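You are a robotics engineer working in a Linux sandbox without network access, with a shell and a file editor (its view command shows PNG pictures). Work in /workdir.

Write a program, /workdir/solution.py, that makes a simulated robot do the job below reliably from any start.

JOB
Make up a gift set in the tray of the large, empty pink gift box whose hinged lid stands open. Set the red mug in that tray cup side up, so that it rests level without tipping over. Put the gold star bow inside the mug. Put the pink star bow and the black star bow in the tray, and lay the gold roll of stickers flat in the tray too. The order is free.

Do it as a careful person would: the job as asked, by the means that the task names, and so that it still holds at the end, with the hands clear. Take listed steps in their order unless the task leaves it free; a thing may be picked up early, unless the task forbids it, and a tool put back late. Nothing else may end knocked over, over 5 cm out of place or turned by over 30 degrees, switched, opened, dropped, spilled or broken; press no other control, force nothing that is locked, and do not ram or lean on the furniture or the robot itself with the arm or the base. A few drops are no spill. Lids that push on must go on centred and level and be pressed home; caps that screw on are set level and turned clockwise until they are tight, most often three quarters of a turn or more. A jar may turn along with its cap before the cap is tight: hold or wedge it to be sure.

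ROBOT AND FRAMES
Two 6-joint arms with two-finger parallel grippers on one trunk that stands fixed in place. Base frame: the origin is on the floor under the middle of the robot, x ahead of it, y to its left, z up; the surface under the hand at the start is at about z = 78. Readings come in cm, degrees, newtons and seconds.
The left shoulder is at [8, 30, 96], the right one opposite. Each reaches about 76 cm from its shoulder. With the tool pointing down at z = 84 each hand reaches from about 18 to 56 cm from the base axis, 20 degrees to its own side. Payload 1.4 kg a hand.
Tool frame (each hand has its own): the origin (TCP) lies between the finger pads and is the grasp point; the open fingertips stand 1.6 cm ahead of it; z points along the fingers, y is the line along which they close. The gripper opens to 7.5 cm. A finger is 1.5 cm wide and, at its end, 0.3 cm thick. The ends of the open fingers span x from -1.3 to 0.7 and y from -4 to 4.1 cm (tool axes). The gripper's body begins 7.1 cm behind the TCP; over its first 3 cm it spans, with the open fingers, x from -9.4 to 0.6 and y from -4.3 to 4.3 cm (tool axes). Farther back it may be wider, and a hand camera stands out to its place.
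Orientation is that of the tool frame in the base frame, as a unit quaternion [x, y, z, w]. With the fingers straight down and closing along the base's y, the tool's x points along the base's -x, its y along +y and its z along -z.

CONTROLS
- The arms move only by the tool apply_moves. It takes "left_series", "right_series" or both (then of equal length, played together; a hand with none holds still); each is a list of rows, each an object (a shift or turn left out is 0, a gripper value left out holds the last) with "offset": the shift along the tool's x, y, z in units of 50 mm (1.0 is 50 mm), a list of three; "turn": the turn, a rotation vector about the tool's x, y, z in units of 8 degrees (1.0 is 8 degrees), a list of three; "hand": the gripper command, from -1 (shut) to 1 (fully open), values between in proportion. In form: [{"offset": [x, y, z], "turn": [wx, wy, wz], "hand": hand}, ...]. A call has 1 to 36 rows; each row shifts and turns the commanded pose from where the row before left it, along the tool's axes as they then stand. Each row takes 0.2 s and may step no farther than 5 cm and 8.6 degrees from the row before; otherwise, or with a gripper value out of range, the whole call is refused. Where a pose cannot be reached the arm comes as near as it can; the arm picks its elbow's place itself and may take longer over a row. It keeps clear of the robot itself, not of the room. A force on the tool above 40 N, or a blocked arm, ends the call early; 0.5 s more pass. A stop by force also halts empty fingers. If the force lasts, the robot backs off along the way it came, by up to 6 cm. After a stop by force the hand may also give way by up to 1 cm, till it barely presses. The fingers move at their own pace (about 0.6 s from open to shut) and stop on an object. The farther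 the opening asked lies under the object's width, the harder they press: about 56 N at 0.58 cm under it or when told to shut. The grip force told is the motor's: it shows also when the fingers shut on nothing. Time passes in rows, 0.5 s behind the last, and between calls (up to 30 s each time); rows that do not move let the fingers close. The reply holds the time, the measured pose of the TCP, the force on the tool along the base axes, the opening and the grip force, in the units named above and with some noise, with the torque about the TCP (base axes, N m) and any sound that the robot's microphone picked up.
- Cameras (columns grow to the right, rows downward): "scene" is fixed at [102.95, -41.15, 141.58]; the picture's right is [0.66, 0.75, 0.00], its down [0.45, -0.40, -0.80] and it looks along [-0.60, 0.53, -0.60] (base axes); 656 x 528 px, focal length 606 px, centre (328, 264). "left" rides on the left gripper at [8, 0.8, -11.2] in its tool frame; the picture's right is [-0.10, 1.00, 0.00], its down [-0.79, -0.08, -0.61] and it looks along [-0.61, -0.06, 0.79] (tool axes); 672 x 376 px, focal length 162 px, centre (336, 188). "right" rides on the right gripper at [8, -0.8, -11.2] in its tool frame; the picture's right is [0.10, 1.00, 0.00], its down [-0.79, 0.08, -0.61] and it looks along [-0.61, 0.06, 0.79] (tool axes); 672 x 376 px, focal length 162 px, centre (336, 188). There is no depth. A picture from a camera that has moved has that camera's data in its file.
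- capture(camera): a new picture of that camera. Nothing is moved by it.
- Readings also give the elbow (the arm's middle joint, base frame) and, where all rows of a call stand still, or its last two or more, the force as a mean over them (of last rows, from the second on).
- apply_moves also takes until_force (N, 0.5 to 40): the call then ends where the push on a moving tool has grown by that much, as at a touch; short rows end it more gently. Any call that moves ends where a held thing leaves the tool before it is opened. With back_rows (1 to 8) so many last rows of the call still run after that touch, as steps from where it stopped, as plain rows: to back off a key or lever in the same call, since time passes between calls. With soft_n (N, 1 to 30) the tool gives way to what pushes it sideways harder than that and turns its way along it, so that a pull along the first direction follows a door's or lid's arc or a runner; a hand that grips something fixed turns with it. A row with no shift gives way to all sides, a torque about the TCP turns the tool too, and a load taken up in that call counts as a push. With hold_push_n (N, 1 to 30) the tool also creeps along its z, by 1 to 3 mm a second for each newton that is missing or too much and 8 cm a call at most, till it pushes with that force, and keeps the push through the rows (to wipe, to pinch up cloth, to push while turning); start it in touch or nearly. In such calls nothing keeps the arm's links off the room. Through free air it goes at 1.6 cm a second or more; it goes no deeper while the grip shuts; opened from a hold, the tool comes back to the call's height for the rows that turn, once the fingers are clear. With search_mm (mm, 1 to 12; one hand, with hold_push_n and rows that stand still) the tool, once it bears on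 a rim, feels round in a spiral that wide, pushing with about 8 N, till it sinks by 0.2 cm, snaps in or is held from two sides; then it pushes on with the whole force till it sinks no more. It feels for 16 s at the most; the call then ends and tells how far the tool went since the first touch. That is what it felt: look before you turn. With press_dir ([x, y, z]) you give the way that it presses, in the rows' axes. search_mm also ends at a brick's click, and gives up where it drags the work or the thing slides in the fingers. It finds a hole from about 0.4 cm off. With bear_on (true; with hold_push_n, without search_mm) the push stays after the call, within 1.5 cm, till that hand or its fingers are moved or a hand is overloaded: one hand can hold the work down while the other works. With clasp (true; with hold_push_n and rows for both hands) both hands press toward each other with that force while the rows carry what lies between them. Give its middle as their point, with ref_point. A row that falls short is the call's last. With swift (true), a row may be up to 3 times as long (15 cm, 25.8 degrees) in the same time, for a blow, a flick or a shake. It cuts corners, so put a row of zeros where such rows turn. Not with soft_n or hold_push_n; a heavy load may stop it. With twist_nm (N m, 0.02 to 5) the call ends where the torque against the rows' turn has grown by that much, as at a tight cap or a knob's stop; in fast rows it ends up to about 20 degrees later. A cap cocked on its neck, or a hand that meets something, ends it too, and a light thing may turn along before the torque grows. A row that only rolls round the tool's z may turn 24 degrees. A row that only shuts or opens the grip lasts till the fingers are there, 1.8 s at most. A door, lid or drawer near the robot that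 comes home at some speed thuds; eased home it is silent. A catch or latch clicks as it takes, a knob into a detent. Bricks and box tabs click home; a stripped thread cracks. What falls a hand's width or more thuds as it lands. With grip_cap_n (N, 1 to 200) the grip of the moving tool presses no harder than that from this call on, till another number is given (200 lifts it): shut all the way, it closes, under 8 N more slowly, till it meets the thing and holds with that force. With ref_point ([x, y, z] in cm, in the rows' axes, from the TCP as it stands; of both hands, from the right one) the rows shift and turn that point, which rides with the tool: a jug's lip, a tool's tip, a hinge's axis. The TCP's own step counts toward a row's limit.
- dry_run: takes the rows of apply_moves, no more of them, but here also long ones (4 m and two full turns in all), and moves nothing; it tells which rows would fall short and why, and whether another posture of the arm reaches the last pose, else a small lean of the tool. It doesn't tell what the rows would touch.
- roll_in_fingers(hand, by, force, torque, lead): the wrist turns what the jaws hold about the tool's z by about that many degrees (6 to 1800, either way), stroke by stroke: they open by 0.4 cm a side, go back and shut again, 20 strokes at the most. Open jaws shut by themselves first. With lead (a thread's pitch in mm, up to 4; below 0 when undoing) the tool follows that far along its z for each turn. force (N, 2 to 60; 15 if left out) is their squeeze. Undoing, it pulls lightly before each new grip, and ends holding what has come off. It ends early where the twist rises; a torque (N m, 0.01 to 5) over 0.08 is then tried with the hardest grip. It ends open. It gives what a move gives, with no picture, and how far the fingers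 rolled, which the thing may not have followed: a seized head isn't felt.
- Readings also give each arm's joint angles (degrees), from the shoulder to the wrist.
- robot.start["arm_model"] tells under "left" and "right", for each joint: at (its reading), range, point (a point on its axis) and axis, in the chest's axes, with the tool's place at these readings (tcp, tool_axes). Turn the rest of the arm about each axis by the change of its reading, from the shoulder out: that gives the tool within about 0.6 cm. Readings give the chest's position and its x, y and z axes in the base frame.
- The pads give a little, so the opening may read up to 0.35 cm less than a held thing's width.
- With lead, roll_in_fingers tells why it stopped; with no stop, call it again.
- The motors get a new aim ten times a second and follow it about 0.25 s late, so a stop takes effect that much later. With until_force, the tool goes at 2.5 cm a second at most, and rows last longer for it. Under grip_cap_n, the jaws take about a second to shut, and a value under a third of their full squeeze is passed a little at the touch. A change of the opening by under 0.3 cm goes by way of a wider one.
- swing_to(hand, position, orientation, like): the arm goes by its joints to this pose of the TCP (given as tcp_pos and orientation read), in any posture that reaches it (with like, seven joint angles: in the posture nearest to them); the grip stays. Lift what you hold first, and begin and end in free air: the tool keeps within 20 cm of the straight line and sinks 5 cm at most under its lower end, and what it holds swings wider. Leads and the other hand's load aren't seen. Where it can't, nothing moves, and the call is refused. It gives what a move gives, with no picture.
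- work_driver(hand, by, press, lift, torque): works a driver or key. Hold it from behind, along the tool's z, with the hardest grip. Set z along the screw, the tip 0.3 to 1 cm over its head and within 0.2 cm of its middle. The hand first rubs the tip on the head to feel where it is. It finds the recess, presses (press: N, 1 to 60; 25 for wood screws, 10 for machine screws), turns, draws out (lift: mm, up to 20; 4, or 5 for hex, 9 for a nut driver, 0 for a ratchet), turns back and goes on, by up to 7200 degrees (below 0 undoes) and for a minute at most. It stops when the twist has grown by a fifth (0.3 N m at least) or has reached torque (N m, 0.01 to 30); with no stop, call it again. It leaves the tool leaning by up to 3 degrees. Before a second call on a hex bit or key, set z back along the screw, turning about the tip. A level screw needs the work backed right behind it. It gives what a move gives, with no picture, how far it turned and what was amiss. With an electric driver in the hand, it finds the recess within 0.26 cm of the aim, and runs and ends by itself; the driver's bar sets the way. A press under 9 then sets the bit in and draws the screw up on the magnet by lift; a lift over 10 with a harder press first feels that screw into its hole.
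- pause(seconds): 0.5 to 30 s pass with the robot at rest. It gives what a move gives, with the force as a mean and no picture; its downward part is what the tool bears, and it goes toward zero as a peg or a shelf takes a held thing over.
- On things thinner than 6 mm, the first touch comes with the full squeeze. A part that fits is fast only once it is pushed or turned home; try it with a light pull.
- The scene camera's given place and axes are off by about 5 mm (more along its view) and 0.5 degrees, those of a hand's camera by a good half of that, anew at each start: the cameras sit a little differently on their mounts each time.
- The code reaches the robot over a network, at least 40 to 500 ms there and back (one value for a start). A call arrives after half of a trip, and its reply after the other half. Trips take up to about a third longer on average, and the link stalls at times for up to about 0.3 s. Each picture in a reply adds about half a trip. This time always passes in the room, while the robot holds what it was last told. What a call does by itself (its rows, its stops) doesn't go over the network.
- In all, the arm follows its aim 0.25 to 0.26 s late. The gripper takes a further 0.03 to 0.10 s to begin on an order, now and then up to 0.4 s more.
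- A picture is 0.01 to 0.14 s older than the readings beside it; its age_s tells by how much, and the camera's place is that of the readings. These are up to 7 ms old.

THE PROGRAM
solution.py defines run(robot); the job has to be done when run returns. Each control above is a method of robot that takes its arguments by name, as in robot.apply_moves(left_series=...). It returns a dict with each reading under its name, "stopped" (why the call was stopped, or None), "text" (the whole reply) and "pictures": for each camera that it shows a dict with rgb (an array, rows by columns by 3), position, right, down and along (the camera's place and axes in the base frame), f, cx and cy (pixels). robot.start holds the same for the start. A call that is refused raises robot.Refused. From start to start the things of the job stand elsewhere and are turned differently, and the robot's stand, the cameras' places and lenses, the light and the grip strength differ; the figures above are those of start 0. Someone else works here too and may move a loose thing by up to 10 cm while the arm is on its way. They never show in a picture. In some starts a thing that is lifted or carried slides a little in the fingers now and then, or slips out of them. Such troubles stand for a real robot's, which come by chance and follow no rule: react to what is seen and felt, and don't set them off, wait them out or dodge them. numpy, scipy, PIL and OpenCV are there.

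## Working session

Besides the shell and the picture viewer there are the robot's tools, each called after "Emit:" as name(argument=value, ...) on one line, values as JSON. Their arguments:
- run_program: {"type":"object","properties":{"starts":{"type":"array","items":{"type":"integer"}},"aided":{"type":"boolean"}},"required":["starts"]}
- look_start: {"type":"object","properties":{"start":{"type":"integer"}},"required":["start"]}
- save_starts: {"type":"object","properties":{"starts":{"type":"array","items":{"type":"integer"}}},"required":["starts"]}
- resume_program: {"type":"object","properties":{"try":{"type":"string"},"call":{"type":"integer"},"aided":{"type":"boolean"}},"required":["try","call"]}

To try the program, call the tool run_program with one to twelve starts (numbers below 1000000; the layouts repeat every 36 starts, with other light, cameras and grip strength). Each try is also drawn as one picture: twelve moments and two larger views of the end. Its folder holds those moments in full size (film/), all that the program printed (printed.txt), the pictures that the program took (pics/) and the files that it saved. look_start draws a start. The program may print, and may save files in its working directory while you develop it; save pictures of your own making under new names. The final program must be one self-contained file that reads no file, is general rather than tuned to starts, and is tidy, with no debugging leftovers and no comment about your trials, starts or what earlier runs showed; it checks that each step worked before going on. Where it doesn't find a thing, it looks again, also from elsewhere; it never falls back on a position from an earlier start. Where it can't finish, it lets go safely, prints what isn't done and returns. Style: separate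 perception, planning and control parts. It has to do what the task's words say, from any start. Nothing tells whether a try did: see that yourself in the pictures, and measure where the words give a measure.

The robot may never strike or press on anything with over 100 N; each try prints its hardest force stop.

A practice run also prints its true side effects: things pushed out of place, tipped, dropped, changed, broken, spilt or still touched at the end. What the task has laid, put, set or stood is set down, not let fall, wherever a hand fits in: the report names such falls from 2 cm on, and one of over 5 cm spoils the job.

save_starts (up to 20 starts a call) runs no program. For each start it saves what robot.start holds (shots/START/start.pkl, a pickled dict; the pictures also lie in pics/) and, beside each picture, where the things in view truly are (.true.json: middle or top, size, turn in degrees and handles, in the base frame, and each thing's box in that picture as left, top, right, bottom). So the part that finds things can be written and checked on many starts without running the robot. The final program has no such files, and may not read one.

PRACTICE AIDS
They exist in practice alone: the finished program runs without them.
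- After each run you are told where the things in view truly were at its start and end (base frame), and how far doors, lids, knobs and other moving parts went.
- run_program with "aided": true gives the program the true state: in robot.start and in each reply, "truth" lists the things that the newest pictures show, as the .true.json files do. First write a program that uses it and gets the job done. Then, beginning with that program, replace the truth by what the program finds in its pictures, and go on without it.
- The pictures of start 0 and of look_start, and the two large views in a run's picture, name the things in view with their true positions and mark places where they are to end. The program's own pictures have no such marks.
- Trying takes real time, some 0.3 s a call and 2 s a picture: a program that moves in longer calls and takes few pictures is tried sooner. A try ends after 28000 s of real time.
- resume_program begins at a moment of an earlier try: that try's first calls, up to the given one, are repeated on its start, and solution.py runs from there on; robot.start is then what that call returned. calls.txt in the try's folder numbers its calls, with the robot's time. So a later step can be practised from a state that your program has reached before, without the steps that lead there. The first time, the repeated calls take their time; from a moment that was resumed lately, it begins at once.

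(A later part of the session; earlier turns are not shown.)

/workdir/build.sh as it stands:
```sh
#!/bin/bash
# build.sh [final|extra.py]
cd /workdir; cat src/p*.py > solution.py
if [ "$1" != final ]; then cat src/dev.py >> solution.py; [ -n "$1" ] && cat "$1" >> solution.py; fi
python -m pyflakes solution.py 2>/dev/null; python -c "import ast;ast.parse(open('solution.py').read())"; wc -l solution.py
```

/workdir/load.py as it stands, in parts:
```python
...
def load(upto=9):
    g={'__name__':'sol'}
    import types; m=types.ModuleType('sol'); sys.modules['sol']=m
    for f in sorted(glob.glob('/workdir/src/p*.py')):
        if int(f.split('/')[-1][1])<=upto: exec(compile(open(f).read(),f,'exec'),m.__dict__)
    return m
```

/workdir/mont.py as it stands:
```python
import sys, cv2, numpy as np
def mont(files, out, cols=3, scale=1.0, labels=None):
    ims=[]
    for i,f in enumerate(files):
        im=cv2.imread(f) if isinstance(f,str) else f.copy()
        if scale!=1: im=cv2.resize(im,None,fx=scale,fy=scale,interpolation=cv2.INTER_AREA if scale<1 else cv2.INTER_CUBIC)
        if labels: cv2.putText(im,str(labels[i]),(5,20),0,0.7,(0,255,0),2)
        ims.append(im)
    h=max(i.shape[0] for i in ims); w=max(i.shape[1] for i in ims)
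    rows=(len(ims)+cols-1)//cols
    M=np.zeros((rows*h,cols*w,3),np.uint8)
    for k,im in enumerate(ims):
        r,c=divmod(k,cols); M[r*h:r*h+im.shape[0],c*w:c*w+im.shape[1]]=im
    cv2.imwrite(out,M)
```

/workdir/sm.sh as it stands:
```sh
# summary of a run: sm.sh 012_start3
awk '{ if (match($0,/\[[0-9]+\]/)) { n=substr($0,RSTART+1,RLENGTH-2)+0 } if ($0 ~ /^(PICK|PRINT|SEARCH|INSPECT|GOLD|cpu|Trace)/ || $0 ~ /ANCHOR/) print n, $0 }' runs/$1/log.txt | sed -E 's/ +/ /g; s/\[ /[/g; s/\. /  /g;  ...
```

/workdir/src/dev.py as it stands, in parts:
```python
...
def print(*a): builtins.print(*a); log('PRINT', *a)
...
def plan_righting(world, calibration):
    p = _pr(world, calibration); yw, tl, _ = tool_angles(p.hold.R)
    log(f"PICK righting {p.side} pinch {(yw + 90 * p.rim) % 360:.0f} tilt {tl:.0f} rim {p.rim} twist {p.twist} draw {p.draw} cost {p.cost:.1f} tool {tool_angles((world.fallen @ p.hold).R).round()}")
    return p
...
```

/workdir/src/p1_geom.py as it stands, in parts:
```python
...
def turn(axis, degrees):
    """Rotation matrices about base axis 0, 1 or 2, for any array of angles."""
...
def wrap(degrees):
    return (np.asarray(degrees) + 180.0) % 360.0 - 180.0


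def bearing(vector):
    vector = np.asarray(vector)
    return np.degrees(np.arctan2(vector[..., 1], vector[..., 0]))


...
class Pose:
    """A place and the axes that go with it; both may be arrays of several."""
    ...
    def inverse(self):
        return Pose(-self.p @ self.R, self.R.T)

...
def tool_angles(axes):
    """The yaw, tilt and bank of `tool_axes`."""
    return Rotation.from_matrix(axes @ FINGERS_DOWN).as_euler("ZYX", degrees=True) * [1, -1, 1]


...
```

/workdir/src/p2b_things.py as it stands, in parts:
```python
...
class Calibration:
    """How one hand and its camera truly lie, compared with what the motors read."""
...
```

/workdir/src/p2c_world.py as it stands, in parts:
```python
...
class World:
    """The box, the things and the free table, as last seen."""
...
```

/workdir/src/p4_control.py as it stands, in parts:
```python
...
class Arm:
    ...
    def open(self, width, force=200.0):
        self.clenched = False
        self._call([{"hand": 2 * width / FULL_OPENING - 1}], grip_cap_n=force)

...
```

```bash
cd /workdir && cmp solution.py final_v3.py && diff -rq src src_bak13 && echo "unchanged" ; cat src/p1_geom.py; cat src/dev.py; cat x_topple.py; cat fl.sh; cat replay.py | head -60
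```

```text
unchanged


# ======================================================================================
# Geometry
# ======================================================================================

def turn(axis, degrees):
    """Rotation matrices about base axis 0, 1 or 2, for any array of angles."""
    angle = np.radians(np.asarray(degrees, float))
    i, j = (axis + 1) % 3, (axis + 2) % 3
    matrix = np.zeros(angle.shape + (3, 3))
    matrix[..., axis, axis] = 1.0
    matrix[..., i, i] = matrix[..., j, j] = np.cos(angle)
    matrix[..., j, i] = np.sin(angle)
    matrix[..., i, j] = -np.sin(angle)
    return matrix


def from_vector(degrees):
    return Rotation.from_rotvec(degrees, degrees=True).as_matrix()


def to_vector(matrix):
    return Rotation.from_matrix(matrix).as_rotvec(degrees=True)


def wrap(degrees):
    return (np.asarray(degrees) + 180.0) % 360.0 - 180.0


def bearing(vector):
    vector = np.asarray(vector)
    return np.degrees(np.arctan2(vector[..., 1], vector[..., 0]))


def heading(degrees):
    """Level unit vectors."""
    angle = np.radians(np.asarray(degrees, float))
    return np.stack([np.cos(angle), np.sin(angle), np.zeros_like(angle)], -1)


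def length(vectors):
    return np.linalg.norm(vectors, axis=-1)


def apart(first, second):
    """Distance as seen from above."""
    return length(first[..., :2] - second[..., :2])


def unit(vectors):
    return vectors / np.maximum(length(vectors), 1e-9)[..., None]


def ramp(values, low, high):
    return np.clip((values - low) / (high - low), 0.0, 1.0)


def grid(*axes):
    """All combinations of the given values, one to a row."""
    return np.stack([part.ravel() for part in np.meshgrid(*axes, indexing="ij")], -1).astype(float)


def at_height(xy, z):
    xy = np.asarray(xy, float)[..., :2]
    return np.concatenate([xy, np.broadcast_to(np.asarray(z, float)[..., None], xy.shape[:-1] + (1,))], -1)


@dataclass
class Pose:
    """A place and the axes that go with it; both may be arrays of several."""
    p: np.ndarray
    R: np.ndarray

    def __getitem__(self, index):
        return Pose(self.p[index], self.R[index])

    def __matmul__(self, other):
        """A pose given in this frame, in the base frame."""
        return Pose(self.p + (self.R @ other.p[..., None])[..., 0], self.R @ other.R)

    def inverse(self):
        return Pose(-self.p @ self.R, self.R.T)

    def shifted(self, shift):
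        p = self.p + shift
        return Pose(p, np.broadcast_to(self.R, p.shape + (3,)))

    def outward(self, points):
        """Points given in this frame, in the base frame."""
        points = np.asarray(points, float)
        if points.ndim == 1:
            return self.p + self.R @ points
        return self.p[..., None, :] + points @ np.swapaxes(self.R, -1, -2)

    def inward(self, points):
        """Points given in the base frame, in this (single) frame."""
        return (points - self.p) @ self.R


def box_slabs():
    """The box's walls, lid and flap in its own frame, each as (frame, half sizes)."""
    (depth, width), thin = BOX_HALF, BOX_WALL / 2
    middle, high = (BOX_HEIGHT + BOX_FOOT) / 2, (BOX_HEIGHT - BOX_FOOT) / 2
    slabs = []
    for sign in (1, -1):
        slabs.append((Pose(np.array([sign * (depth - thin), 0, middle]), np.eye(3)), (thin, width, high)))
        slabs.append((Pose(np.array([0, sign * (width - thin), middle]), np.eye(3)), (depth, thin, high)))
    hinge, width = Pose(np.array([depth + thin, 0, BOX_HEIGHT]), turn(1, LID_LEAN)), width + LID_OVERHANG
    slabs.append((Pose(hinge.outward([0, 0, LID_LENGTH / 2]), hinge.R), (thin, width, LID_LENGTH / 2)))
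    slabs.append((Pose(hinge.outward([-LID_FLAP / 2, 0, LID_LENGTH]), hinge.R), (LID_FLAP / 2, width, thin)))
    return [(frame, np.array(half)) for frame, half in slabs]


BOX_SLABS = box_slabs()

# The arms. Joint vectors are (swing, shoulder, elbow, wrist pitch, wrist lean, roll).
SWING_AXIS = {"left": np.array([6.0, 30.0, 0.0]), "right": np.array([6.0, -30.0, 0.0])}
SHOULDER_OUT, SHOULDER_Z = 2.0, 96.0
UPPER_ARM, FOREARM, WRIST_LINK = 26.4, 25.21, 7.38
ELBOW_STRAIGHT = 13.77
LEAST_SPARE = 0.45   # of the arm's length: when it is stretched further, friction reads as a great force
WRIST_IN_TOOL = np.array([-4.4, 0.0, -16.65])
JOINT_LOW = np.array([-140.0, -88.0, 0.0, -88.0, -88.0, -118.0])
JOINT_HIGH = np.array([140.0, 118.0, 175.0, 88.0, 88.0, 118.0])
FINGERS_DOWN = np.diag([-1.0, 1.0, -1.0])
FULL_OPENING = 7.5


def from_shoulders(points):
    """Distance from the nearer arm's swing axis."""
    return np.min([apart(points, axis) for axis in SWING_AXIS.values()], 0)


def tool_axes(yaw, tilt, bank=0.0):
    """Fingers down, tipped toward the bearing `yaw` by `tilt`; with no bank they close along a level line."""
    return turn(2, yaw) @ turn(1, -np.asarray(tilt, float)) @ turn(0, bank) @ FINGERS_DOWN


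def tool_angles(axes):
    """The yaw, tilt and bank of `tool_axes`."""
    return Rotation.from_matrix(axes @ FINGERS_DOWN).as_euler("ZYX", degrees=True) * [1, -1, 1]


def inverse_kinematics(side, pose):
    """Joint angles for tool poses, and the length of arm to spare (below zero: out of reach)."""
    wrist = pose.outward(WRIST_IN_TOOL) - SWING_AXIS[side]
    swing = bearing(wrist)
    m = turn(2, -swing) @ pose.R @ FINGERS_DOWN
    pitch = np.pi + np.arctan2(m[..., 0, 2], m[..., 2, 2])
    lean = -np.arcsin(np.clip(m[..., 1, 2], -1, 1))
    roll = np.arctan2(m[..., 1, 0], m[..., 1, 1])
    out = length(wrist[..., :2]) - SHOULDER_OUT - WRIST_LINK * np.sin(pitch)
    up = wrist[..., 2] - SHOULDER_Z - WRIST_LINK * np.cos(pitch)
    span = np.hypot(out, up)
    bend = np.arccos(np.clip((span ** 2 - UPPER_ARM ** 2 - FOREARM ** 2) / (2 * UPPER_ARM * FOREARM), -1, 1))
    shoulder = np.arctan2(out, up) - np.arctan2(FOREARM * np.sin(bend), UPPER_ARM + FOREARM * np.cos(bend))
    elbow = bend + np.radians(ELBOW_STRAIGHT)
    angles = [np.radians(swing), shoulder, elbow, pitch - shoulder - elbow, lean, roll]
    return np.degrees(np.stack(angles, -1)), UPPER_ARM + FOREARM - span


def joint_margin(joints):
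    """How far the joint that is nearest to an end of its range is from it."""
    return np.minimum(joints - JOINT_LOW, JOINT_HIGH - joints).min(-1)


def arm_points(side, joints):
    """Shoulder, elbow, wrist pitch joint and wrist middle."""
    ahead = heading(joints[..., 0])
    points = [SWING_AXIS[side] + SHOULDER_OUT * ahead + SHOULDER_Z * UP]
    slants = np.cumsum(joints[..., 1:4], -1) - [0.0, ELBOW_STRAIGHT, 0.0]
    for k, link in enumerate((UPPER_ARM, FOREARM, WRIST_LINK)):
        slant = np.radians(slants[..., k, None])
        points.append(points[-1] + link * (np.sin(slant) * ahead + np.cos(slant) * UP))
    return np.stack(points, -2)


def wrist_axes(joints):
    pitch = joints[..., 1:4].sum(-1) - 180.0
    return turn(2, joints[..., 0]) @ turn(1, pitch) @ turn(0, joints[..., 4]) @ turn(2, joints[..., 5]) @ FINGERS_DOWN


# A finger's cross-sections in the tool frame: z, the least and the greatest x, thickness.
FINGER = np.array([[1.6, -0.9, 0.6, 0.3], [-0.5, -3.0, 0.7, 0.7], [-2.3, -4.6, 0.7, 1.3],
                   [-4.1, -6.6, 0.7, 1.95], [-5.3, -10.0, 0.7, 2.3], [-6.8, -10.0, 0.7, 2.3]])
GRIPPER_BODY = np.array([[-10.4, -5.0, -9.0], [0.8, 5.0, -6.2]])
CAMERA_IN_TOOL = np.array([8.6, 0.0, -11.9])
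GRIP_POINT = np.array([-0.3, 0.0, 0.6])


def finger_corners(opening, sign):
    """The four corners of each cross-section of one finger, in the tool frame."""
    return np.array([[[x, sign * (opening / 2 + y), z] for x in (low, high) for y in (0, thick)]
                     for z, low, high, thick in FINGER])


def chain(first, last, radius, spacing):
    """Spheres (x, y, z, radius) along a line."""
    count = int(np.ceil(length(np.subtract(last, first)) / spacing)) + 1
    return np.column_stack([np.linspace(first, last, count), np.full(count, radius)])


def gripper_spheres(opening):
    """Spheres that stand for the fingers, the gripper's body, the wrist and the hand camera."""
    spheres = []
    for z in (1.3, 0.4, -0.6, -1.8, -3.2, -4.7, -6.2):
        low, high, thick = (np.interp(-z, -FINGER[:, 0], FINGER[:, k]) for k in (1, 2, 3))
        radius = max(0.3, thick / 2)
        for sign in (1, -1):
            y = sign * (opening / 2 + thick - radius)
            spheres.append(chain((high - radius, y, z), (low + radius, y, z), radius, 4.5))
    spheres += [chain((x, -3.0, -8.0), (x, 3.0, -8.0), 1.6, 3.0) for x in (-0.8, -8.8)]
    spheres.append([[-4.4, 0, -12, 3.6], [-4.4, 0, -17, 3.6], [-10, 0, -17.5, 5.0]])
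    spheres.append(chain((0, 0, -11.8), CAMERA_IN_TOOL - (2, 0, 0), 0.9, 1.7))
    spheres += [[[*(CAMERA_IN_TOOL + (0, y, 0)), 1.6]] for y in (-0.8, 0.8)]
    return np.vstack(spheres)


# The robot's own beam, and its shoulders and mast as posts (place, radius, top).
BEAM = (Pose(np.array([5.6, 0.0, 83.0]), np.eye(3)), np.array([10.8, 43.0, 3.3]))
POSTS = [(SWING_AXIS["left"], 5.5, 104.0), (SWING_AXIS["right"], 5.5, 104.0), (np.zeros(3), 5.0, 170.0)]


def slab_distance(points, frame, half):
    return length(np.maximum(np.abs(frame.inward(points)) - half, 0.0))


def post_distance(points, foot, radius, top):
    beside = np.maximum(apart(points, foot) - radius, 0.0)
    return np.hypot(beside, np.maximum(points[..., 2] - top, 0.0))


def slab_depth(origin, rays, frame, half):
    """How many ray lengths away each ray meets a slab (infinite if it does not)."""
    start, way = frame.inward(origin), rays @ frame.R
    way = np.where(np.abs(way) < 1e-9, 1e-9, way)
    low, high = (-half - start) / way, (half - start) / way
    enter, leave = np.minimum(low, high).max(-1), np.maximum(low, high).min(-1)
    return np.where((enter < leave) & (enter > 0), enter, np.inf)


# ---------------- development logging (not part of the final program) ----------------
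import builtins, pickle, time, traceback
np.set_printoptions(suppress=True, linewidth=220, precision=2)
_log = None
_truth = {}
def log(*a): builtins.print(*a, file=_log, flush=True)
def print(*a): builtins.print(*a); log('PRINT', *a)
class _Robot:
    def __init__(s, r): s.r = r; s.start = r.start; s.Refused = r.Refused; s.n = 0; s.t = 0; s.truth = r.start.get('truth'); s.last = r.start
    def apply_moves(s, **k):
        s.n += 1; r = s.r.apply_moves(**k); s.t = r.get('t'); s.last = r; return r
    def pause(s, **k):
        s.n += 1; r = s.r.pause(**k); s.t = r.get('t'); s.last = r; return r
    def swing_to(s, **k):
        try: r = s.r.swing_to(**k)
        except s.Refused as e: s.n += 1; log(f'  [{s.n}] ANCHOR refused {e}'); raise
        s.n += 1; key = k['hand'] + '_tcp_pos'; d = np.subtract(r[key], s.last[key])
        if length(d) > 0.6 or r['stopped']: log(f'  [{s.n}] ANCHOR moved {d}', r['stopped'])
        s.t = r.get('t'); s.last = r; return r
    def capture(s, **k):
        s.n += 1; r = s.r.capture(**k); s.truth = r.get('truth'); return r
    def __getattr__(s, k): return getattr(s.r, k)
def _wrap(cls, name, before=None, after=None):
    f = getattr(cls, name)
    def g(self, *a, **k):
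        x = before(self, *a, **k) if before else None
        try: r = f(self, *a, **k)
        except Setback:
            if after and name == '_call': after(self, None, x, *a, **k)
            raise
        if after: after(self, r, x, *a, **k)
        return r
    setattr(cls, name, g)
def _called(arm, r, x, rows, **k):
    R = arm.robot.last; side = arm.side
    extra = [key for key in R if 'reach' in key or 'sound' in key or 'heard' in key]
    log(f"  [{arm.robot.n}] t{arm.robot.t} {side[0]} rows {len(rows)} at {arm.pose.p} {tool_angles(arm.pose.R).round()} lag {arm.read.p - x.p} {(inverse_kinematics(side, arm.read)[0] - inverse_kinematics(side, x)[0]).round(1)} F {np.round(R[side + '_ft_force'])} w {arm.opening} g {R[side + '_grasp_force']}", R['stopped'] or '', *[(e, R[e]) for e in extra])
def _ended(kind):
    def f(arm, r, n, target, *a, **k): log(f'  {kind} {arm.robot.n - n} err {target.p - arm.pose.p} rot {length(to_vector(target.R.T @ arm.pose.R)):.1f}')
    return f
_wrap(Arm, 'settle', lambda arm, *a, **k: arm.robot.n, _ended('settled'))
_wrap(Arm, 'lower', lambda arm, *a, **k: arm.robot.n, _ended('lowered'))
_wrap(Arm, '_call', lambda arm, *a, **k: arm.aim, _called)
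def _state(job): return pickle.dumps(dict(box=None if job.world.box is None else vars(job.world.box), things={k: vars(v) for k, v in job.world.things.items()},
    handle=job.world.handle, held=job.world.held, fallen=job.world.fallen and vars(job.world.fallen), left_at=job.world.mug_left_at, bow_let_go=job.world.bow_let_go, bow_seen=job.world.bow_seen_in_mug, clutter=(job.world.clutter*255).astype(np.uint8), grip=job.grip and vars(job.grip.pose),
    arms={s: dict(read=vars(a.read), opening=a.opening, told=vars(a.told_mount), mount=vars(a.calibration.mount), fitted=a.mount_fitted, twist=a.calibration.twist, shift=a.calibration.shift, known=a.calibration.known) for s, a in job.arms.items()}))
_states = []
def _looked(job, r, x, arm=None, *a, **k):
    side = arm.side if isinstance(arm, Arm) else 'scene'
    T = job.robot.truth
    _states.append((job.robot.n, side, x, _state(job), T)); pickle.dump(_states, open('states.pkl', 'wb'))
    W = job.world; o = f"LOOK [{job.robot.n}] {side} {r}"
    if side != 'scene': o += f" twist {arm.calibration.twist.round(1)} shift {arm.calibration.shift}"
    if job.grip: o += f" grip {job.grip.pose.p} up {(arm.pose.R @ job.grip.pose.R[:, 2]) if side != 'scene' else ''}"
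    o += ' | ' + ' '.join(f"{n[:6]}{p.p[:2].round(1)}" for n, p in W.things.items()) + f" h{len(W.handle_bearings())}"
    if W.fallen: o += f" FALLEN {W.fallen.outward(4.75 * UP).round(1)} {bearing(W.fallen.R[:, 2]):.0f} {W.handle_bearings()}"
    log(o)
    if T and W.box is not None:
        b = [t for t in T if t['name'] == 'large magnetic gift box']
        if b: _truth['box'] = Pose(at_height(np.array(b[0]['centre']), 78.0), turn(2, b[0]['yaw'] + 90))
        X = W.box @ _truth['box'].inverse() if 'box' in _truth else Pose(np.zeros(3), np.eye(3))
        o = '     truth'
        for t in T:
            if t['name'] in ('mug', 'star bow', 'seal sticker roll'):
                c = np.array(t['centre'], float)
                if t['name'] == 'mug': c -= 1.9 * heading(t['yaw'])
                c = X.outward(c); o += f" {t['name'][:4]}{c.round(1)}" + (f"tilt{t.get('tilt')} yaw{t['yaw']}" if t.get('tilt') else '')
                if side != 'scene' and length(c - arm.pose.p) < 9: o += f"<tool {arm.pose.inward(c).round(1)}>"
        log(o)
_wrap(Job, 'look', lambda job, *a, **k: _state(job), _looked)
_wrap(Job, 'look_from_afar', lambda job, *a, **k: _state(job), _looked)
_wrap(Job, 'pick', lambda job, arm, m: log(f"PICK {m.name} {m.side} {tool_angles(m.axes).round()} rim {m.rim} -> {m.goal} {m.wish.p} cost {m.cost:.1f}"))
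_wrap(Job, 'set_down', lambda job, arm, goal, wish: log(f"SET {goal} {wish and wish.p}"))
_pr = plan_righting
def plan_righting(world, calibration):
    p = _pr(world, calibration); yw, tl, _ = tool_angles(p.hold.R)
    log(f"PICK righting {p.side} pinch {(yw + 90 * p.rim) % 360:.0f} tilt {tl:.0f} rim {p.rim} twist {p.twist} draw {p.draw} cost {p.cost:.1f} tool {tool_angles((world.fallen @ p.hold).R).round()}")
    return p
_gim = gold_in_mug
def gold_in_mug(view, mug):
    g = _gim(view, mug)
    if g is not None or apart(view.eye.p, mug.p) < 9: log('GOLD', g, round(float(apart(view.eye.p, mug.p)), 1))
    return g
for _n in ('search', 'inspect', 'recover', 'look_into_mug'): _wrap(Job, _n, lambda job, _n=_n: log(_n.upper(), job.world.missing(), job.world.unseen))
_run = run
def run(robot):
    global _log
    _log = open('log.txt', 'w'); t0 = time.process_time()
    try: _run(_Robot(robot))
    except Exception:
        log(traceback.format_exc()); builtins.print(traceback.format_exc()[-600:])
    log('cpu', time.process_time() - t0)

# experiment: the mug is dropped, tilted, once on its way
_job = {}
_init = Job.__init__
def _init2(job, robot):
    _init(job, robot); _job.clear(); _job['j'] = job; _job['rng'] = np.random.default_rng(int(robot.start['pictures']['scene']['rgb'][::37, ::41].sum()))
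    _job['done'] = False
Job.__init__ = _init2
_follow0 = Arm.follow
def _follow1(arm, path, pace):
    job, rng = _job['j'], _job['rng']; g = job.grip
    if g is None or g.name != MUG or _job['done']: return _follow0(arm, path, pace)
    _job['done'] = True
    feet = (path @ g.pose).p
    ok = np.flatnonzero(~job.world.in_tray(feet, -9.0)); k = int(rng.choice(ok)) if len(ok) else 0
    if k > 1: _follow0(arm, path[:k], pace)
    for _ in range(200):
        pose = Pose(at_height(arm.pose.p, 92.0), from_vector(40.0 * heading(rng.uniform(0, 360))) @ arm.pose.R)
        if reach_cost(arm.calibration, pose) < 3 and clearance(job.world, pose, gripper_spheres(3.0), (MUG,)) > 2: arm.go(pose); break
    log('PRINT INJECT', arm.pose.p)
    arm._call([{'hand': 2 * 3.0 / 7.5 - 1}, {}, {}, {}])
    arm._call([{'hand': -1.0}], grip_cap_n=200.0); arm._call([{}] * 4)
    arm.bears_mug = False
    arm.aim, arm.command, arm.adrift = arm.read, arm._command_for(arm.read), True
    arm._anchor()
    raise Setback('injected drop')
Arm.follow = _follow1
# fallen-mug summary: fl.sh 046_start700
awk '/INJECT|slipped out|left the tool/{f=1} f' runs/$1/log.txt | awk '/^(PICK|PRINT|GOLD|SEARCH|Trace)/{print; next} /^LOOK/{l=$0; sub(/twist.*\|/,"|",l); m=""; if (match(l,/FALLEN.*/)) m=substr(l,RSTART); else if (match(l,/red mu\[[^]]*\]/)) m=substr(l,RSTART,RLENGTH); split(l,a," "); pend=a[2]" "a[3]" "a[4]" "m; next} /truth/{t=""; if (match($0,/mug\[[^]]*\](tilt[0-9]+ yaw[-0-9.]+)?/)) t=substr($0,RSTART,RLENGTH); print "   ",pend,"|",t}' | sed -E 's/ +/ /g; s/\[ /[/g; s/\. /  /g; s/\.\]/]/g; s/ +/ /g' | cut -c1-140 | head -${2:-60}
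import pickle, sys, numpy as np, json, glob
from load import load
from PIL import Image
S=load(9); np.set_printoptions(suppress=True,linewidth=200,precision=2)
def states(run):
    d=glob.glob(f'runs/{run}*')[0]
    return d, pickle.load(open(d+'/states.pkl','rb'))
def build(blob):
    s=pickle.loads(blob); W=S.World(); P=lambda d: S.Pose(d['p'],d['R'])
    W.box=s['box'] and P(s['box']); W.things={k:P(v) for k,v in s['things'].items()}; W.handle=s['handle']; W.held=s['held']; W.bow_let_go=s['bow_let_go']; W.bow_seen_in_mug=s['bow_seen']
    W.fallen=s.get('fallen') and P(s['fallen']); W.mug_left_at=s.get('left_at')
    if s.get('clutter') is not None: W.clutter=s['clutter'].astype(np.float32)/255
    else: W.clutter[:]=0
    A={}
    for side,a in s['arms'].items():
        arm=S.Arm.__new__(S.Arm); arm.side=side; arm.read=P(a['read']); arm.command=arm.read; arm.opening=a['opening']; arm.told_mount=P(a['told'])
        arm.calibration=S.Calibration(side,P(a['mount']),a['twist'],a['shift'],a['known']); arm.mount_fitted=a['fitted']; A[side]=arm
    grip=s['grip'] and P(s['grip'])
    return W,A,grip
def at(run,n,after=True):
    d,st=states(run)
    for e in st:
        if e[0]==n: return d,e,build(e[3] if after else e[2])
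def pic_file(d,n,side):
    st=pickle.load(open(d+'/states.pkl','rb'))
    if n==0: return f'{d}/pics/000_{side}.png'
    k=[e[0] for e in st if e[0]>0].index(n)
    return [f for f in sorted(glob.glob(f'{d}/pics/*.png'),key=lambda f:int(f.split('/')[-1].split('_')[0])) if '/000_' not in f][k]
def picture(d,n,side):
    f=pic_file(d,n,side); c=json.load(open(f[:-4]+'.json'))
    c['rgb']=np.array(Image.open(f).convert('RGB')); return c
```

```bash
cd /workdir && python3 -c "
from mont import mont
import cv2
d='runs/050_start1028/pics/'
sc=cv2.imread(d+'173_scene.png')[250:480,130:400]
sc=cv2.resize(sc,(672,572),interpolation=cv2.INTER_CUBIC)[100:476]
mont([d+'159_right.png',d+'162_right.png',sc,d+'181_right.png'],'v/m.png',2,1.0,['159 r','162 r','173 scene','181 r'])
"
```

```text
(no output)
```

View /workdir/v/m.png

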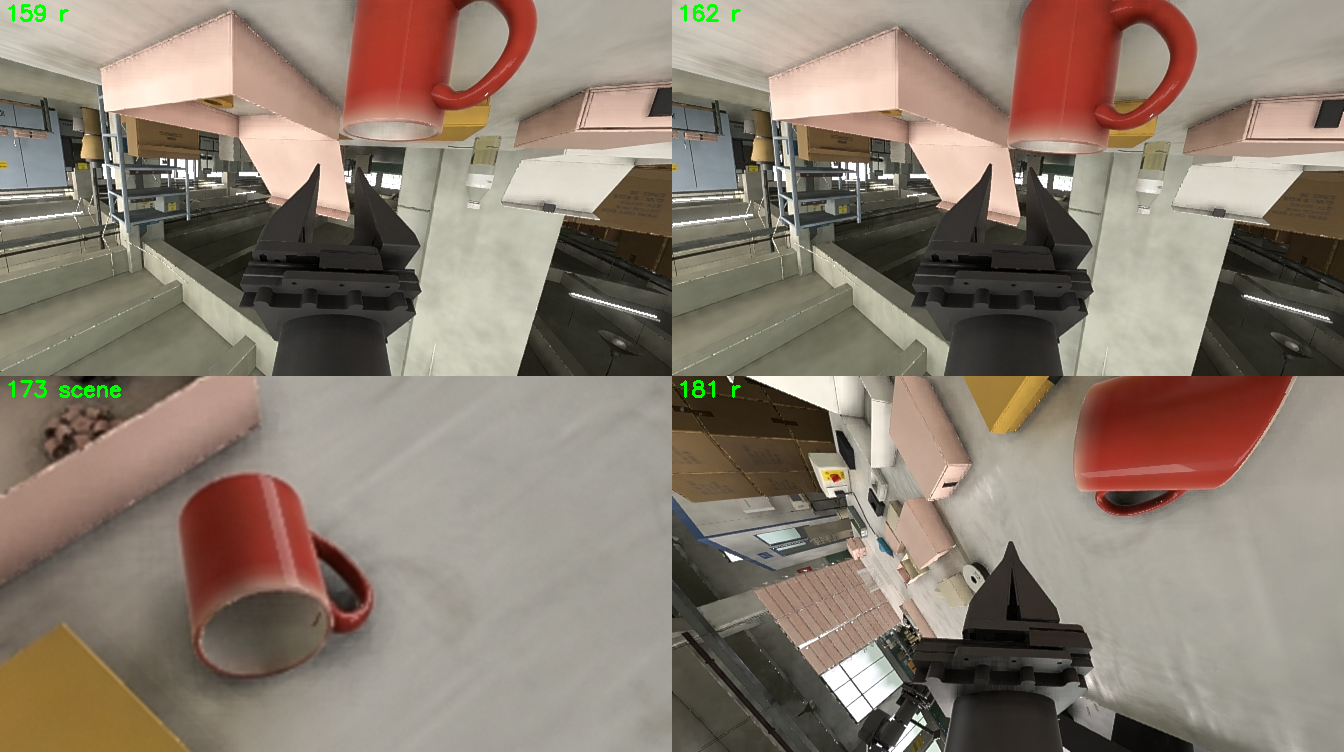

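```bash
cd /workdir && ./build.sh && cat t_right.py && cat load.py && cat lg.sh
```

```text
2485 solution.py
from replay import *
import time
d,e,(W,A,g)=at('045_start633',198); W.things.pop(S.MUG,None)
cals=[S.Calibration(s) for s in S.SIDES]
for x,y in ((30,0),(43,11),(55,10),(65,15),(45,30),(60,30),(72,22),(70,-5)):
    row=[]
    for phi in range(0,360,30):
        R=S.turn(2,phi)@S.turn(1,90); W.fallen=S.Pose(np.array([x,y,81.9])-4.75*R[:,2],R)
        W.handle=20.*(np.abs(S.wrap(S.bearing(S.RIM)-65))<6); t=time.time()
        p=min((S.plan_righting(W,c) for c in cals),key=lambda p:p.cost)
        yw,tl,_=S.tool_angles(p.hold.R)
        row.append('%4.1f%s%3d/%3d'%(p.cost,p.side[0],(yw+90*p.rim)%360,round(tl)) if np.isfinite(p.cost) else '     --     ')
    print((x,y),' '.join(row),'%.1f'%(time.time()-t))
import glob,sys
def load(upto=9):
    g={'__name__':'sol'}
    import types; m=types.ModuleType('sol'); sys.modules['sol']=m
    for f in sorted(glob.glob('/workdir/src/p*.py')):
        if int(f.split('/')[-1][1])<=upto: exec(compile(open(f).read(),f,'exec'),m.__dict__)
    return m
# usage: lg.sh run start from to [width]
awk -v a=$3 -v b=$4 '{ if (match($0,/\[[0-9]+\]/)) { n=substr($0,RSTART+1,RLENGTH-2)+0 } if (n>=a && n<=b) print }' runs/$1_start$2/log.txt | sed -E 's/ +/ /g; s/\[ /[/g; s/\. /  /g; s/\.\]/]/g; s/ +/ /g' | cut -c1-${5:-170}
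```

Emit:
run_program(starts=[1028], aided=true)

```text
start 1028: the program ran to its end; ended at 315 s after 169 calls; force stops 0; side effects: none; picture: runs/051_start1028/film.png
truly, at the start (base frame, cm): mug middle [64.0, -16.0, 82.7], turned 118.0 degrees; pink large magnetic gift box tray top [72.0, -49.0, 78.2], turned -92.0 degrees; star bow middle [55.1, -0.2, 78.9], turned 69.0 degrees; star bow middle [49.7, -20.9, 78.9], turned -115.0 degrees; star bow middle [33.8, -24.0, 78.9], turned 75.0 degrees; seal sticker roll middle [39.0, -56.3, 79.5], turned -86.0 degrees; black rag middle [42.4, -43.0, 78.2]; sliding gift box middle [61.0, 35.0, 80.2], turned -180.0 degrees; ribbon spool middle [63.0, 19.0, 79.4], turned -164.0 degrees; smoothing block middle [61.0, 52.0, 79.1], turned -100.0 degrees; pink magnetic gift box ribbon tab middle [73.3, 33.0, 79.6], turned to 0.0 degrees (shut -150.0, open 150.0); large magnetic gift box middle [72.0, -49.0, 81.5], turned -92.0 degrees; cord offcut middle [41.9, -67.0, 78.2]; pink magnetic gift box lid middle [79.6, 33.0, 83.9], turned to -0.0 degrees (shut 0.0, open 125.0); magnetic gift box middle [81.0, 33.0, 81.0], turned -90.0 degrees; gold magnetic gift box ribbon tab middle [80.8, -15.0, 79.3], turned to 0.0 degrees (shut -150.0, open 150.0)
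truly, at the end (base frame, cm): mug middle [66.4, -59.0, 83.0], turned 127.0 degrees; pink large magnetic gift box tray top [72.0, -49.0, 78.2], turned -92.0 degrees; star bow middle [66.8, -60.7, 79.9], turned 63.0 degrees; star bow middle [66.1, -42.3, 79.2], turned -137.0 degrees; star bow middle [71.2, -36.9, 79.2], turned 76.0 degrees; seal sticker roll middle [68.1, -49.6, 79.8], turned -26.0 degrees; black rag middle [42.4, -43.0, 78.2]; cord offcut middle [41.9, -67.0, 78.2]; smoothing block middle [61.0, 52.0, 79.1], turned -100.0 degrees; sliding gift box middle [61.0, 35.0, 80.2], turned -180.0 degrees; large magnetic gift box middle [72.0, -49.0, 81.5], turned -92.0 degrees
truly, parts that move: pink magnetic gift box ribbon tab turns from -150 (shut) to 150 (open) degrees: 0 at the start, 0 to 0 on the way, 0 at the end; pink magnetic gift box lid turns from 0 (shut) to 125 (open) degrees: -0 at the start, -0 to -0 on the way, -0 at the end; gold magnetic gift box ribbon tab turns from -150 (shut) to 150 (open) degrees: 0 at the start, 0 to 0 on the way, 0 at the end; pink sliding gift box ribbon tab turns from -150 (shut) to 150 (open) degrees: -0 at the start, -0 to -0 on the way, -0 at the end; gold magnetic gift box lid turns from 0 (shut) to 125 (open) degrees: -0 at the start, -0 to -0 on the way, -0 at the end; pink sliding gift box drawer slides from 0 (shut) to 100 (open) mm: -0 at the start, -0 to -0 on the way, -0 at the end; pink large magnetic gift box lid turns from 0 (shut) to 125 (open) degrees: 125 at the start, 125 to 125 on the way, 125 at the end; pink large magnetic gift box ribbon tab turns from -150 (shut) to 150 (open) degrees: -124.6 at the start, -124.6 to -124.6 on the way, -124.6 at the end
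Setback: the gold star bow is not where it was
The gift set is made up.
```

```bash
cd /workdir && ./sm.sh 051_start1028 | uniq -f1 | tail -12; n=$(grep -n "PICK red mug" runs/051_start1028/log.txt | head -1 | cut -d: -f1); sed -n "$n,\$p" runs/051_start1028/log.txt | head -42 | sed -E 's/ +/ /g; s/\[ /[/g; s/\. /  /g; s/\.\]/]/g; s/ +/ /g' | cut -c1-190
```

```text
1 PICK gold star bow right [31 35 -0] rim 0 -> red mug [65.02 -18.37 88 ] cost 0.5
8 PRINT Setback: the gold star bow is not where it was
10 PICK gold star bow right [25 30 0] rim 0 -> red mug [66.2 -19.11 87.45] cost 0.6
41 GOLD True 4.1
43 PICK gold roll of stickers right [-80 40 0] rim 0 -> tray [68.5 -51.54 78.3 ] cost 2.0
77 PICK pink star bow right [10 30 0] rim 0 -> tray [66.59 -43.62 78.3 ] cost 2.2
104 PICK black star bow right [10 35 0] rim 0 -> tray [71.2 -38.06 79.3 ] cost 4.7
133 PICK red mug right [-29 60 0] rim -1 -> tray [67.42 -60.84 78.3 ] cost 3.3
163 INSPECT [] set()
164 GOLD True 4.4
169 PRINT The gift set is made up.
169 cpu 40.908619867000006
PICK red mug right [-29 60 0] rim -1 -> tray [67.42 -60.84 78.3 ] cost 3.3
 [134] t241.9 r rows 1 at [67.35 -37.64 92.93] [12 44 0] lag [-0.08 0.12 -0.9 ] [0.1 0.2 1.3 -0.9 -0.2 -0.3] F [6 -1 -1] w 3.16 g 0.1 
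 [135] t247.8 r rows 23 at [63.27 -21.13 92.62] [-30 61 1] lag [0.23 0.08 1.12] [0 -0.7 -0.9 0.6 -0.1 0.3] F [3 2 2] w 3.16 g 0.1 
LOOK [137] right True twist [-1 -0.6 1.3] shift [0.16 -1.15 0.13] | red mu[65.5 -18.9] gold r[68.7 -51.1] pink s[66.3 -43.4] black [71.2 -38.1] h2
 truth mug[65.1 -18.9 82.7] star[64.5 -19 79.6] star[66.4 -43.5 79.2] star[71.5 -38.1 79.2] seal[68.4 -50.8 79.8]
 [138] t251.3 r rows 1 at [63.09 -21.61 90.62] [-28 60 -0] lag [-0.02 0.2 0.77] [0.3 -0.6 -0.5 0.7 -0.4 0.3] F [-1 -0 2] w 3.16 g 0.1 
LOOK [139] right True twist [-1.1 -0.1 1.3] shift [0.05 -1 0.27] | red mu[65.4 -18.8] gold r[68.7 -51.1] pink s[66.3 -43.4] black [71.2 -38.1] h2
 truth mug[65.1 -18.9 82.7]<tool [6.7 3.3 4.5]> star[64.5 -19 79.6] star[66.4 -43.5 79.2] star[71.5 -38.1 79.2] seal[68.4 -50.8 79.8]
 [140] t253.8 r rows 1 at [62.92 -21.7 90.22] [-29 60 0] lag [-0.06 0.22 0.6 ] [0.3 -0.6 -0 0.2 -0.4 0.1] F [3 2 1] w 3.16 g 0.1 
 settled 1 err [0.13 -0.05 -0.04] rot 0.3
 [141] t255.0 r rows 1 at [63.11 -21.76 89.54] [-29 60 1] lag [0.05 0.16 0.92] [0.2 -0.9 -0.2 0.3 -0.2 0.1] F [-0 1 4] w 3.16 g 0.2 
 [142] t256.2 r rows 1 at [63.08 -21.75 88.33] [-29 60 0] lag [0.02 0.17 0.71] [0.2 -0.7 -0.3 0.5 -0.2 0 ] F [0 0 3] w 3.16 g 0.1 
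 [143] t257.4 r rows 1 at [63.19 -21.75 87.36] [-29 60 1] lag [0.13 0.17 0.74] [0.2 -0.6 -0.4 0.4 -0.3 0.1] F [1 0 1] w 3.16 g 0.1 
 [144] t258.6 r rows 1 at [63.04 -21.79 87.14] [-29 60 0] lag [0.06 0.13 0.67] [0.1 -0.6 -0.2 0.3 -0.2 0 ] F [1 1 2] w 3.16 g 0.0 
 lowered 4 err [0.01 0.04 0.08] rot 0.4
 [145] t260.1 r rows 1 at [63.14 -21.72 87.24] [-30 60 1] lag [0.16 0.2 0.77] [0.2 -0.6 -0.3 0.2 -0.3 -0.3] F [-1 1 1] w 0.78 g 57.1 
 [146] t261.3 r rows 1 at [63.15 -21.72 87.23] [-30 60 1] lag [0.17 0.2 0.76] [0.2 -0.6 -0.3 0.2 -0.3 -0.3] F [-1 0 2] w 0.79 g 57.1 
 [147] t263.5 r rows 6 at [62.86 -21.82 89.51] [-25 59 -4] lag [-0.29 -0.1 -0.68] [-0.1 0.5 -0.2 1.1 0.5 1.3] F [-2 0 -5] w 0.79 g 56.8 
 [148] t264.9 r rows 2 at [62.83 -21.87 93.45] [-25 59 -3] lag [-0.28 -0.07 -0.55] [-0.1 0.3 -0.1 1 0.7 1.2] F [0 -0 -5] w 0.79 g 57.4 
SET tray [67.42 -60.84 78.3 ]
LOOK [149] right True twist [-0.7 -0.3 1.4] shift [0.09 -1.1 -0.07] grip [7.69 3.7 5.02] up [0.04 0.02 1 ] | gold r[68.7 -51.1] pink s[66.3 -43.4] black [71.2 -38.1] h2
 truth mug[64.2 -19.2 88.5]tilt4 yaw127.0<tool [3.9 3.3 2.1]> star[63.4 -19.5 85.5]tilt4 yaw62.0<tool [6.7 2.7 3.3]> star[66.4 -43.5 79.2] star[71.5 -38.1 79.2] seal[68.4 -50.8 79.8]
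 [150] t273.2 r rows 29 at [64.98 -63.61 97.72] [-26 60 -1] lag [-0.31 0.3 1.45] [0.3 -1.2 -1.1 2.3 -0.7 0.1] F [-14 9 -7] w 0.73 g 56.8 
LOOK [152] right True twist [0.3 -0.2 0.1] shift [0.35 -0.76 -0.07] grip [7.69 3.7 5.02] up [0.01 -0.02 1 ] | gold r[68.7 -51.1] pink s[66.3 -43.4] black [71.2 -38.1] h2
 truth mug[67.2 -60.6 93 ]tilt4 yaw126.0<tool [3.9 3.2 2.8]> star[66.6 -60.8 90 ]tilt4 yaw62.0<tool [6.7 2.7 4 ]> star[66.4 -43.5 79.2] star[71.5 -38.1 79.2] seal[68.4 -50.8 79.8]
 [153] t278.3 r rows 8 at [65.27 -63.68 91.33] [-26 60 -1] lag [-0.01 0.23 1.86] [0.3 -1.3 -2.1 3.6 -0.6 0.3] F [-4 4 -2] w 0.73 g 57.2 
 [154] t279.7 r rows 2 at [65.04 -63.85 89.54] [-26 58 -1] lag [-0.18 0.25 1.34] [0.3 -1.2 -1.5 3.5 -0.5 0.3] F [-4 3 -3] w 0.73 g 56.8 
 settled 1 err [0.24 -0.06 -0.07] rot 1.8
 [155] t280.9 r rows 1 at [65.33 -64.01 89.09] [-26 59 -1] lag [-0.03 0.07 1.89] [0.2 -1.4 -1.9 3.4 -0.6 0.3] F [2 -1 -1] w 0.73 g 57.2 
 [156] t282.0 r rows 1 at [65.31 -63.97 88.16] [-26 59 -1] lag [-0.06 0.05 1.96] [0.2 -1.6 -1.5 3.3 -0.6 0.3] F [1 0 -1] w 0.73 g 57.2 
 [157] t283.2 r rows 1 at [65.55 -64.15 88.09] [-26 60 -1] lag [0.18 -0.13 2.58] [0.1 -1.8 -1.9 2.9 -0.4 0.3] F [8 -5 -1] w 0.73 g 56.9 
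 lowered 3 err [-0.27 0.24 -0.62] rot 0.5
 [158] t285.1 r rows 4 at [65.49 -64.2 87.93] [-27 60 -0] lag [0.12 -0.18 0.44] [0 -0.1 -0.3 -0.2 -0.4 0 ] F [-7 3 1] w 0.73 g 57.4 
 [159] t286.4 r rows 1 at [65.47 -64.05 87.86] [-26 60 -0] lag [0.1 -0.03 0.37] [0 -0.2 -0.2 0 -0 0.1] F [-2 1 0] w 2.44 g 0.0 
 [160] t288.0 r rows 3 at [65.25 -63.92 89.28] [-27 58 -0] lag [-0.22 0.13 -1.56] [0 1.1 0.5 -0.1 -0.2 0 ] F [10 -4 -3] w 2.44 g 0.1 
 [161] t290.6 r rows 8 at [65.36 -63.89 98.2 ] [-26 60 -0] lag [0.08 0.02 -0.57] [0.1 0.2 0.7 -0.7 -0.2 0.1] F [-4 3 -2] w 2.44 g 0.1 
LOOK [162] right True twist [0.2 -0.1 0 ] shift [0.39 -0.85 -0.08] | gold r[68.7 -51.1] pink s[66.3 -43.4] black [71.2 -38.1] red mu[67.6 -61.2] h2
 truth mug[67.8 -61.8 83 ] star[67.1 -61.9 79.9] star[66.4 -43.5 79.2] star[71.5 -38.1 79.2] seal[68.4 -50.8 79.8]
LOOK [163] scene None | gold r[68.7 -51.1] pink s[66.3 -43.4] black [71.2 -38.1] red mu[67.6 -61.2] h3
 truth mug[67.8 -61.8 83 ] star[67.1 -61.9 79.9] star[66.4 -43.5 79.2] star[71.5 -38.1 79.2] seal[68.4 -50.8 79.8]
INSPECT [] set()
LOOK_INTO_MUG [] set()
```

```bash
cd /workdir && python3 - <<'E'
import json,glob,numpy as np
from load import load
S=load(9); np.set_printoptions(suppress=True,precision=2)
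for run in ('050','051'):
  for f in sorted(glob.glob(f'runs/{run}_start1028/pics/*_right.json'))[:]:
    j=json.load(open(f)); R=np.array([j['right'],j['down'],j['along']]).T
    if 'T' not in globals() or '000_' in f:
        tool=S.Pose(np.array([39.84,-30.33,88.44]),S.FINGERS_DOWN); T=tool.inverse()@S.Pose(np.array(j['position']),R)
    t=S.Pose(np.array(j['position']),R)@T.inverse()
    n=int(f.split('/')[-1][:3])
    if 150<n<200: print(run,n,t.p,S.tool_angles(t.R).round())
E
```

```text
050 154 [ 60.73 -43.7   92.81] [ 4. 28.  1.]
050 159 [ 62.16 -21.05  91.84] [-31.  60.   1.]
050 162 [ 62.62 -21.    90.51] [-31.  59.   1.]
050 181 [67.29 -9.4  92.8 ] [137.   1. -40.]
050 188 [ 67.47 -10.04  92.7 ] [136.   2. -40.]
050 195 [67.58 -9.99 92.82] [136.   1. -40.]
051 160 [ 67.16 -37.4   92.63] [11. 44.  1.]
051 165 [ 62.6  -20.84  92.38] [-31.  60.   2.]
051 167 [ 62.73 -21.    90.51] [-30.  59.   1.]
051 178 [ 62.56 -21.39  93.18] [-27.  58.  -2.]
051 182 [ 64.71 -63.05  97.87] [-30.  59.   2.]
051 193 [ 64.85 -63.65  98.34] [-27.  60.   0.]
051 197 [ 69.81 -49.47  97.02] [102.   0. -51.]
```

```bash
cd /workdir && cat > t_cov.py <<'E'
from replay import *
import time
W=S.World(); W.box=S.Pose(np.array([200,200,78.]),np.eye(3)); c=S.Calibration('right')
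print('dist  '+' '.join('%5d'%p for p in range(-180,180,15)))
for d in (20,26,32,38,44,50,54,58,62,66,70,74):
  for h in (65,):
    row=[]; t=time.time()
    for phi in range(-180,180,15):
        R=S.turn(2,phi)@S.turn(1,90); W.fallen=S.Pose(np.array([6+d,-30,81.9])-4.75*R[:,2],R)
        W.handle=20.*(np.abs(S.wrap(S.bearing(S.RIM)-h))<6)
        p=S.plan_righting(W,c)
        row.append('%5.1f'%p.cost if np.isfinite(p.cost) else '   --')
    print('%3d  '%d,' '.join(row),'%.2f'%((time.time()-t)/24))
E
python3 t_cov.py; for s in 727 712 776 818; do d=$(ls -d runs/*_start$s | tail -1); echo $d; grep FALLEN $d/log.txt | sed -E 's/twist.*FALLEN/FALLEN/; s/\|.*FALLEN/FALLEN/' | cut -c1-150 | head -3; grep -A1 FALLEN $d/log.txt | grep -o "mug\[[^]]*\]tilt[0-9]* yaw[-0-9.]*" | head -1; done
```

```text
dist   -180  -165  -150  -135  -120  -105   -90   -75   -60   -45   -30   -15     0    15    30    45    60    75    90   105   120   135   150   165
 20      --    --    --    --  22.5   0.6   0.1   0.3   1.8   3.9   4.7   6.6   6.7   6.3   4.3   1.7   0.4   0.0   0.0   1.1  27.6    --    --    -- 0.08
 26      --    --    --  22.6   0.2   0.0   0.0   0.0   0.3   2.0   4.5  15.6  15.4  15.0   4.3   1.1   0.1   0.0   0.0   0.0   1.1   4.7    --    -- 0.06
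 32      --    --    --   0.3   0.0   0.0   0.0   0.0   0.1   2.7   7.9    --    --    --   7.9   2.7   0.1   0.0   0.0   0.0   0.0   1.2    --    -- 0.06
 38      --    --   4.0   0.2   0.0   0.0   0.0   0.0   0.1   3.7    --    --    --    --    --   3.7   0.1   0.0   0.0   0.0   0.0   0.2   4.0    -- 0.06
 44      --   3.3   0.6   0.2   0.0   0.0   0.0   0.0   0.7   7.2    --    --    --    --    --   7.2   0.7   0.0   0.0   0.0   0.0   0.2   0.6   3.3 0.05
 50     1.6   1.6   1.0   0.2   0.2   0.0   0.0   0.0   1.2  12.5    --    --    --    --    --  12.5   1.2   0.0   0.0   0.0   0.2   0.2   1.0   1.6 0.05
 54     2.4   1.6   1.0   0.3   0.2   0.0   0.0   0.0   1.5  13.5    --    --    --    --    --  13.5   1.5   0.0   0.0   0.0   0.2   0.3   1.0   1.6 0.05
 58     2.4   1.3   1.1   0.5   0.2   0.0   0.0   0.2   6.8    --    --    --    --    --    --    --   6.8   0.2   0.0   0.0   0.2   0.5   1.1   1.3 0.05
 62     2.4   2.4   1.4   1.1   0.3   0.2   0.0   2.7    --    --    --    --    --    --    --    --    --   2.7   0.0   0.2   0.3   1.1   1.4   2.4 0.05
 66     4.5   3.5   2.5   1.7   1.0   0.3   0.6  12.9    --    --    --    --    --    --    --    --    --  12.9   0.6   0.3   1.0   1.7   2.5   3.5 0.05
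 70     5.4   4.6   4.0   4.0   3.4   2.1   5.5    --    --    --    --    --    --    --    --    --    --    --   5.5   2.1   3.4   4.0   4.0   4.6 0.05
 74      --   7.8   9.0   7.1   9.1  11.4    --    --    --    --    --    --    --    --    --    --    --    --    --  11.4   9.1   7.1   9.0   7.8 0.05
runs/046_start727
LOOK [189] scene None FALLEN [64.3 21.9 81.9] -67 [   0.    5.   10.  115.  120.  125.  130.  135.  140.  145.  150.  155.  160.  165.  170.  175.  18
LOOK [192] left True FALLEN [64.3 22.3 81.9] -67 [-65. -60. -55.]
LOOK [195] scene None FALLEN [64.3 22.3 81.9] -67 [-65. -60. -55.]
mug[64.6 22.8 81.1]tilt89 yaw-153.0
runs/047_start712
LOOK [157] scene None FALLEN [71.5 46.2 81.9] 33 [-70. -65. -60.]
LOOK [160] left False FALLEN [72.  45.3 81.5] 32 [-70. -65. -60.]
LOOK [163] scene None FALLEN [70.8 45.7 81.9] -145 [75. 80. 85.]
mug[71.3 46.  81.1]tilt89 yaw-55.0
runs/047_start776
LOOK [145] scene None FALLEN [ 73.  -12.1  81.9] 29 [60. 65. 70. 75. 80.]
LOOK [148] right False FALLEN [ 73.2 -12.2  81.8] 34 [60. 65. 70. 75.]
LOOK [152] scene None FALLEN [ 73.2 -12.2  81.8] 34 [60. 65. 70. 75.]
mug[ 72.8 -12.7  81.1]tilt89 yaw119.0
runs/047_start818
LOOK [181] scene None FALLEN [76.2 17.6 81.9] -21 [   0.    5.   10.   15.   20.   25.   30.   35.   40.   45.   50.   55.   60.   65.   70. -175. -17
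LOOK [184] left True FALLEN [75.7 18.2 81.9] -21 [   0.    5.   10.   15.   20.   25.   30.   35.   40.   45.   50.   55.   60.   65.   70. -175. -170
LOOK [187] scene None FALLEN [75.7 18.2 81.9] -21 [   0.    5.   10.   15.   20.   25.   30.   35.   40.   45.   50.   55.   60.   65.   70. -175. -17
mug[75.4 17.9 81.1]tilt89 yaw68.0
```

```bash
cd /workdir && grep -lE "slipped out|left the tool|has slid" runs/*/printed.txt | while read f; do d=$(dirname $f); if grep -q INJECT $d/log.txt 2>/dev/null; then continue; fi; echo "$(basename $d): $(grep -E 'slipped out|left the tool|has slid|Not done|made up' $f | sed -E 's/Setback: //; s/the (left|right) arm was stopped: stopped in row ([0-9]+).*left the tool.*/LEFT(row \2)/' | tr '\n' ';' | cut -c1-170)"; done | tail -50; ls runs | cut -c1-3 | uniq -c | tail -32 | tr '\n' ' '
```

```text
016_start21: LEFT(row 8);The gift set is made up.;
016_start4: the gold star bow slipped out;The gift set is made up.;
028_start186: LEFT(row 1);The gift set is made up.;
033_start262: LEFT(row 2);The gift set is made up.;
033_start267: LEFT(row 9);Not done: red mug;
034_start309: LEFT(row 7);The gift set is made up.;
035_start341: the red mug has slid in the fingers;The gift set is made up.;
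036_start410: the red mug slipped out;The gift set is made up.;
038_start428: the red mug slipped out;The gift set is made up.;
038_start433: the red mug slipped out;The gift set is made up.;
040_start471: LEFT(row 8);The gift set is made up.;
045_start633: the red mug slipped out;LEFT(row 1);Not done: red mug;
049_start1015: the red mug slipped out;LEFT(row 1);The gift set is made up.;
050_start1028: the red mug slipped out;LEFT(row 1);Not done: red mug;
      1 015       6 016       6 017       8 018       6 019      10 020       2 026       3 027       8 028       4 029       1 030       8 031       8 032      10 033      10 034      12 035      12 036      12 037      12 038      12 039      12 040       1 041       1 042       1 043      12 044      12 045       6 046      10 047       4 048      12 049      12 050       1 051 
```

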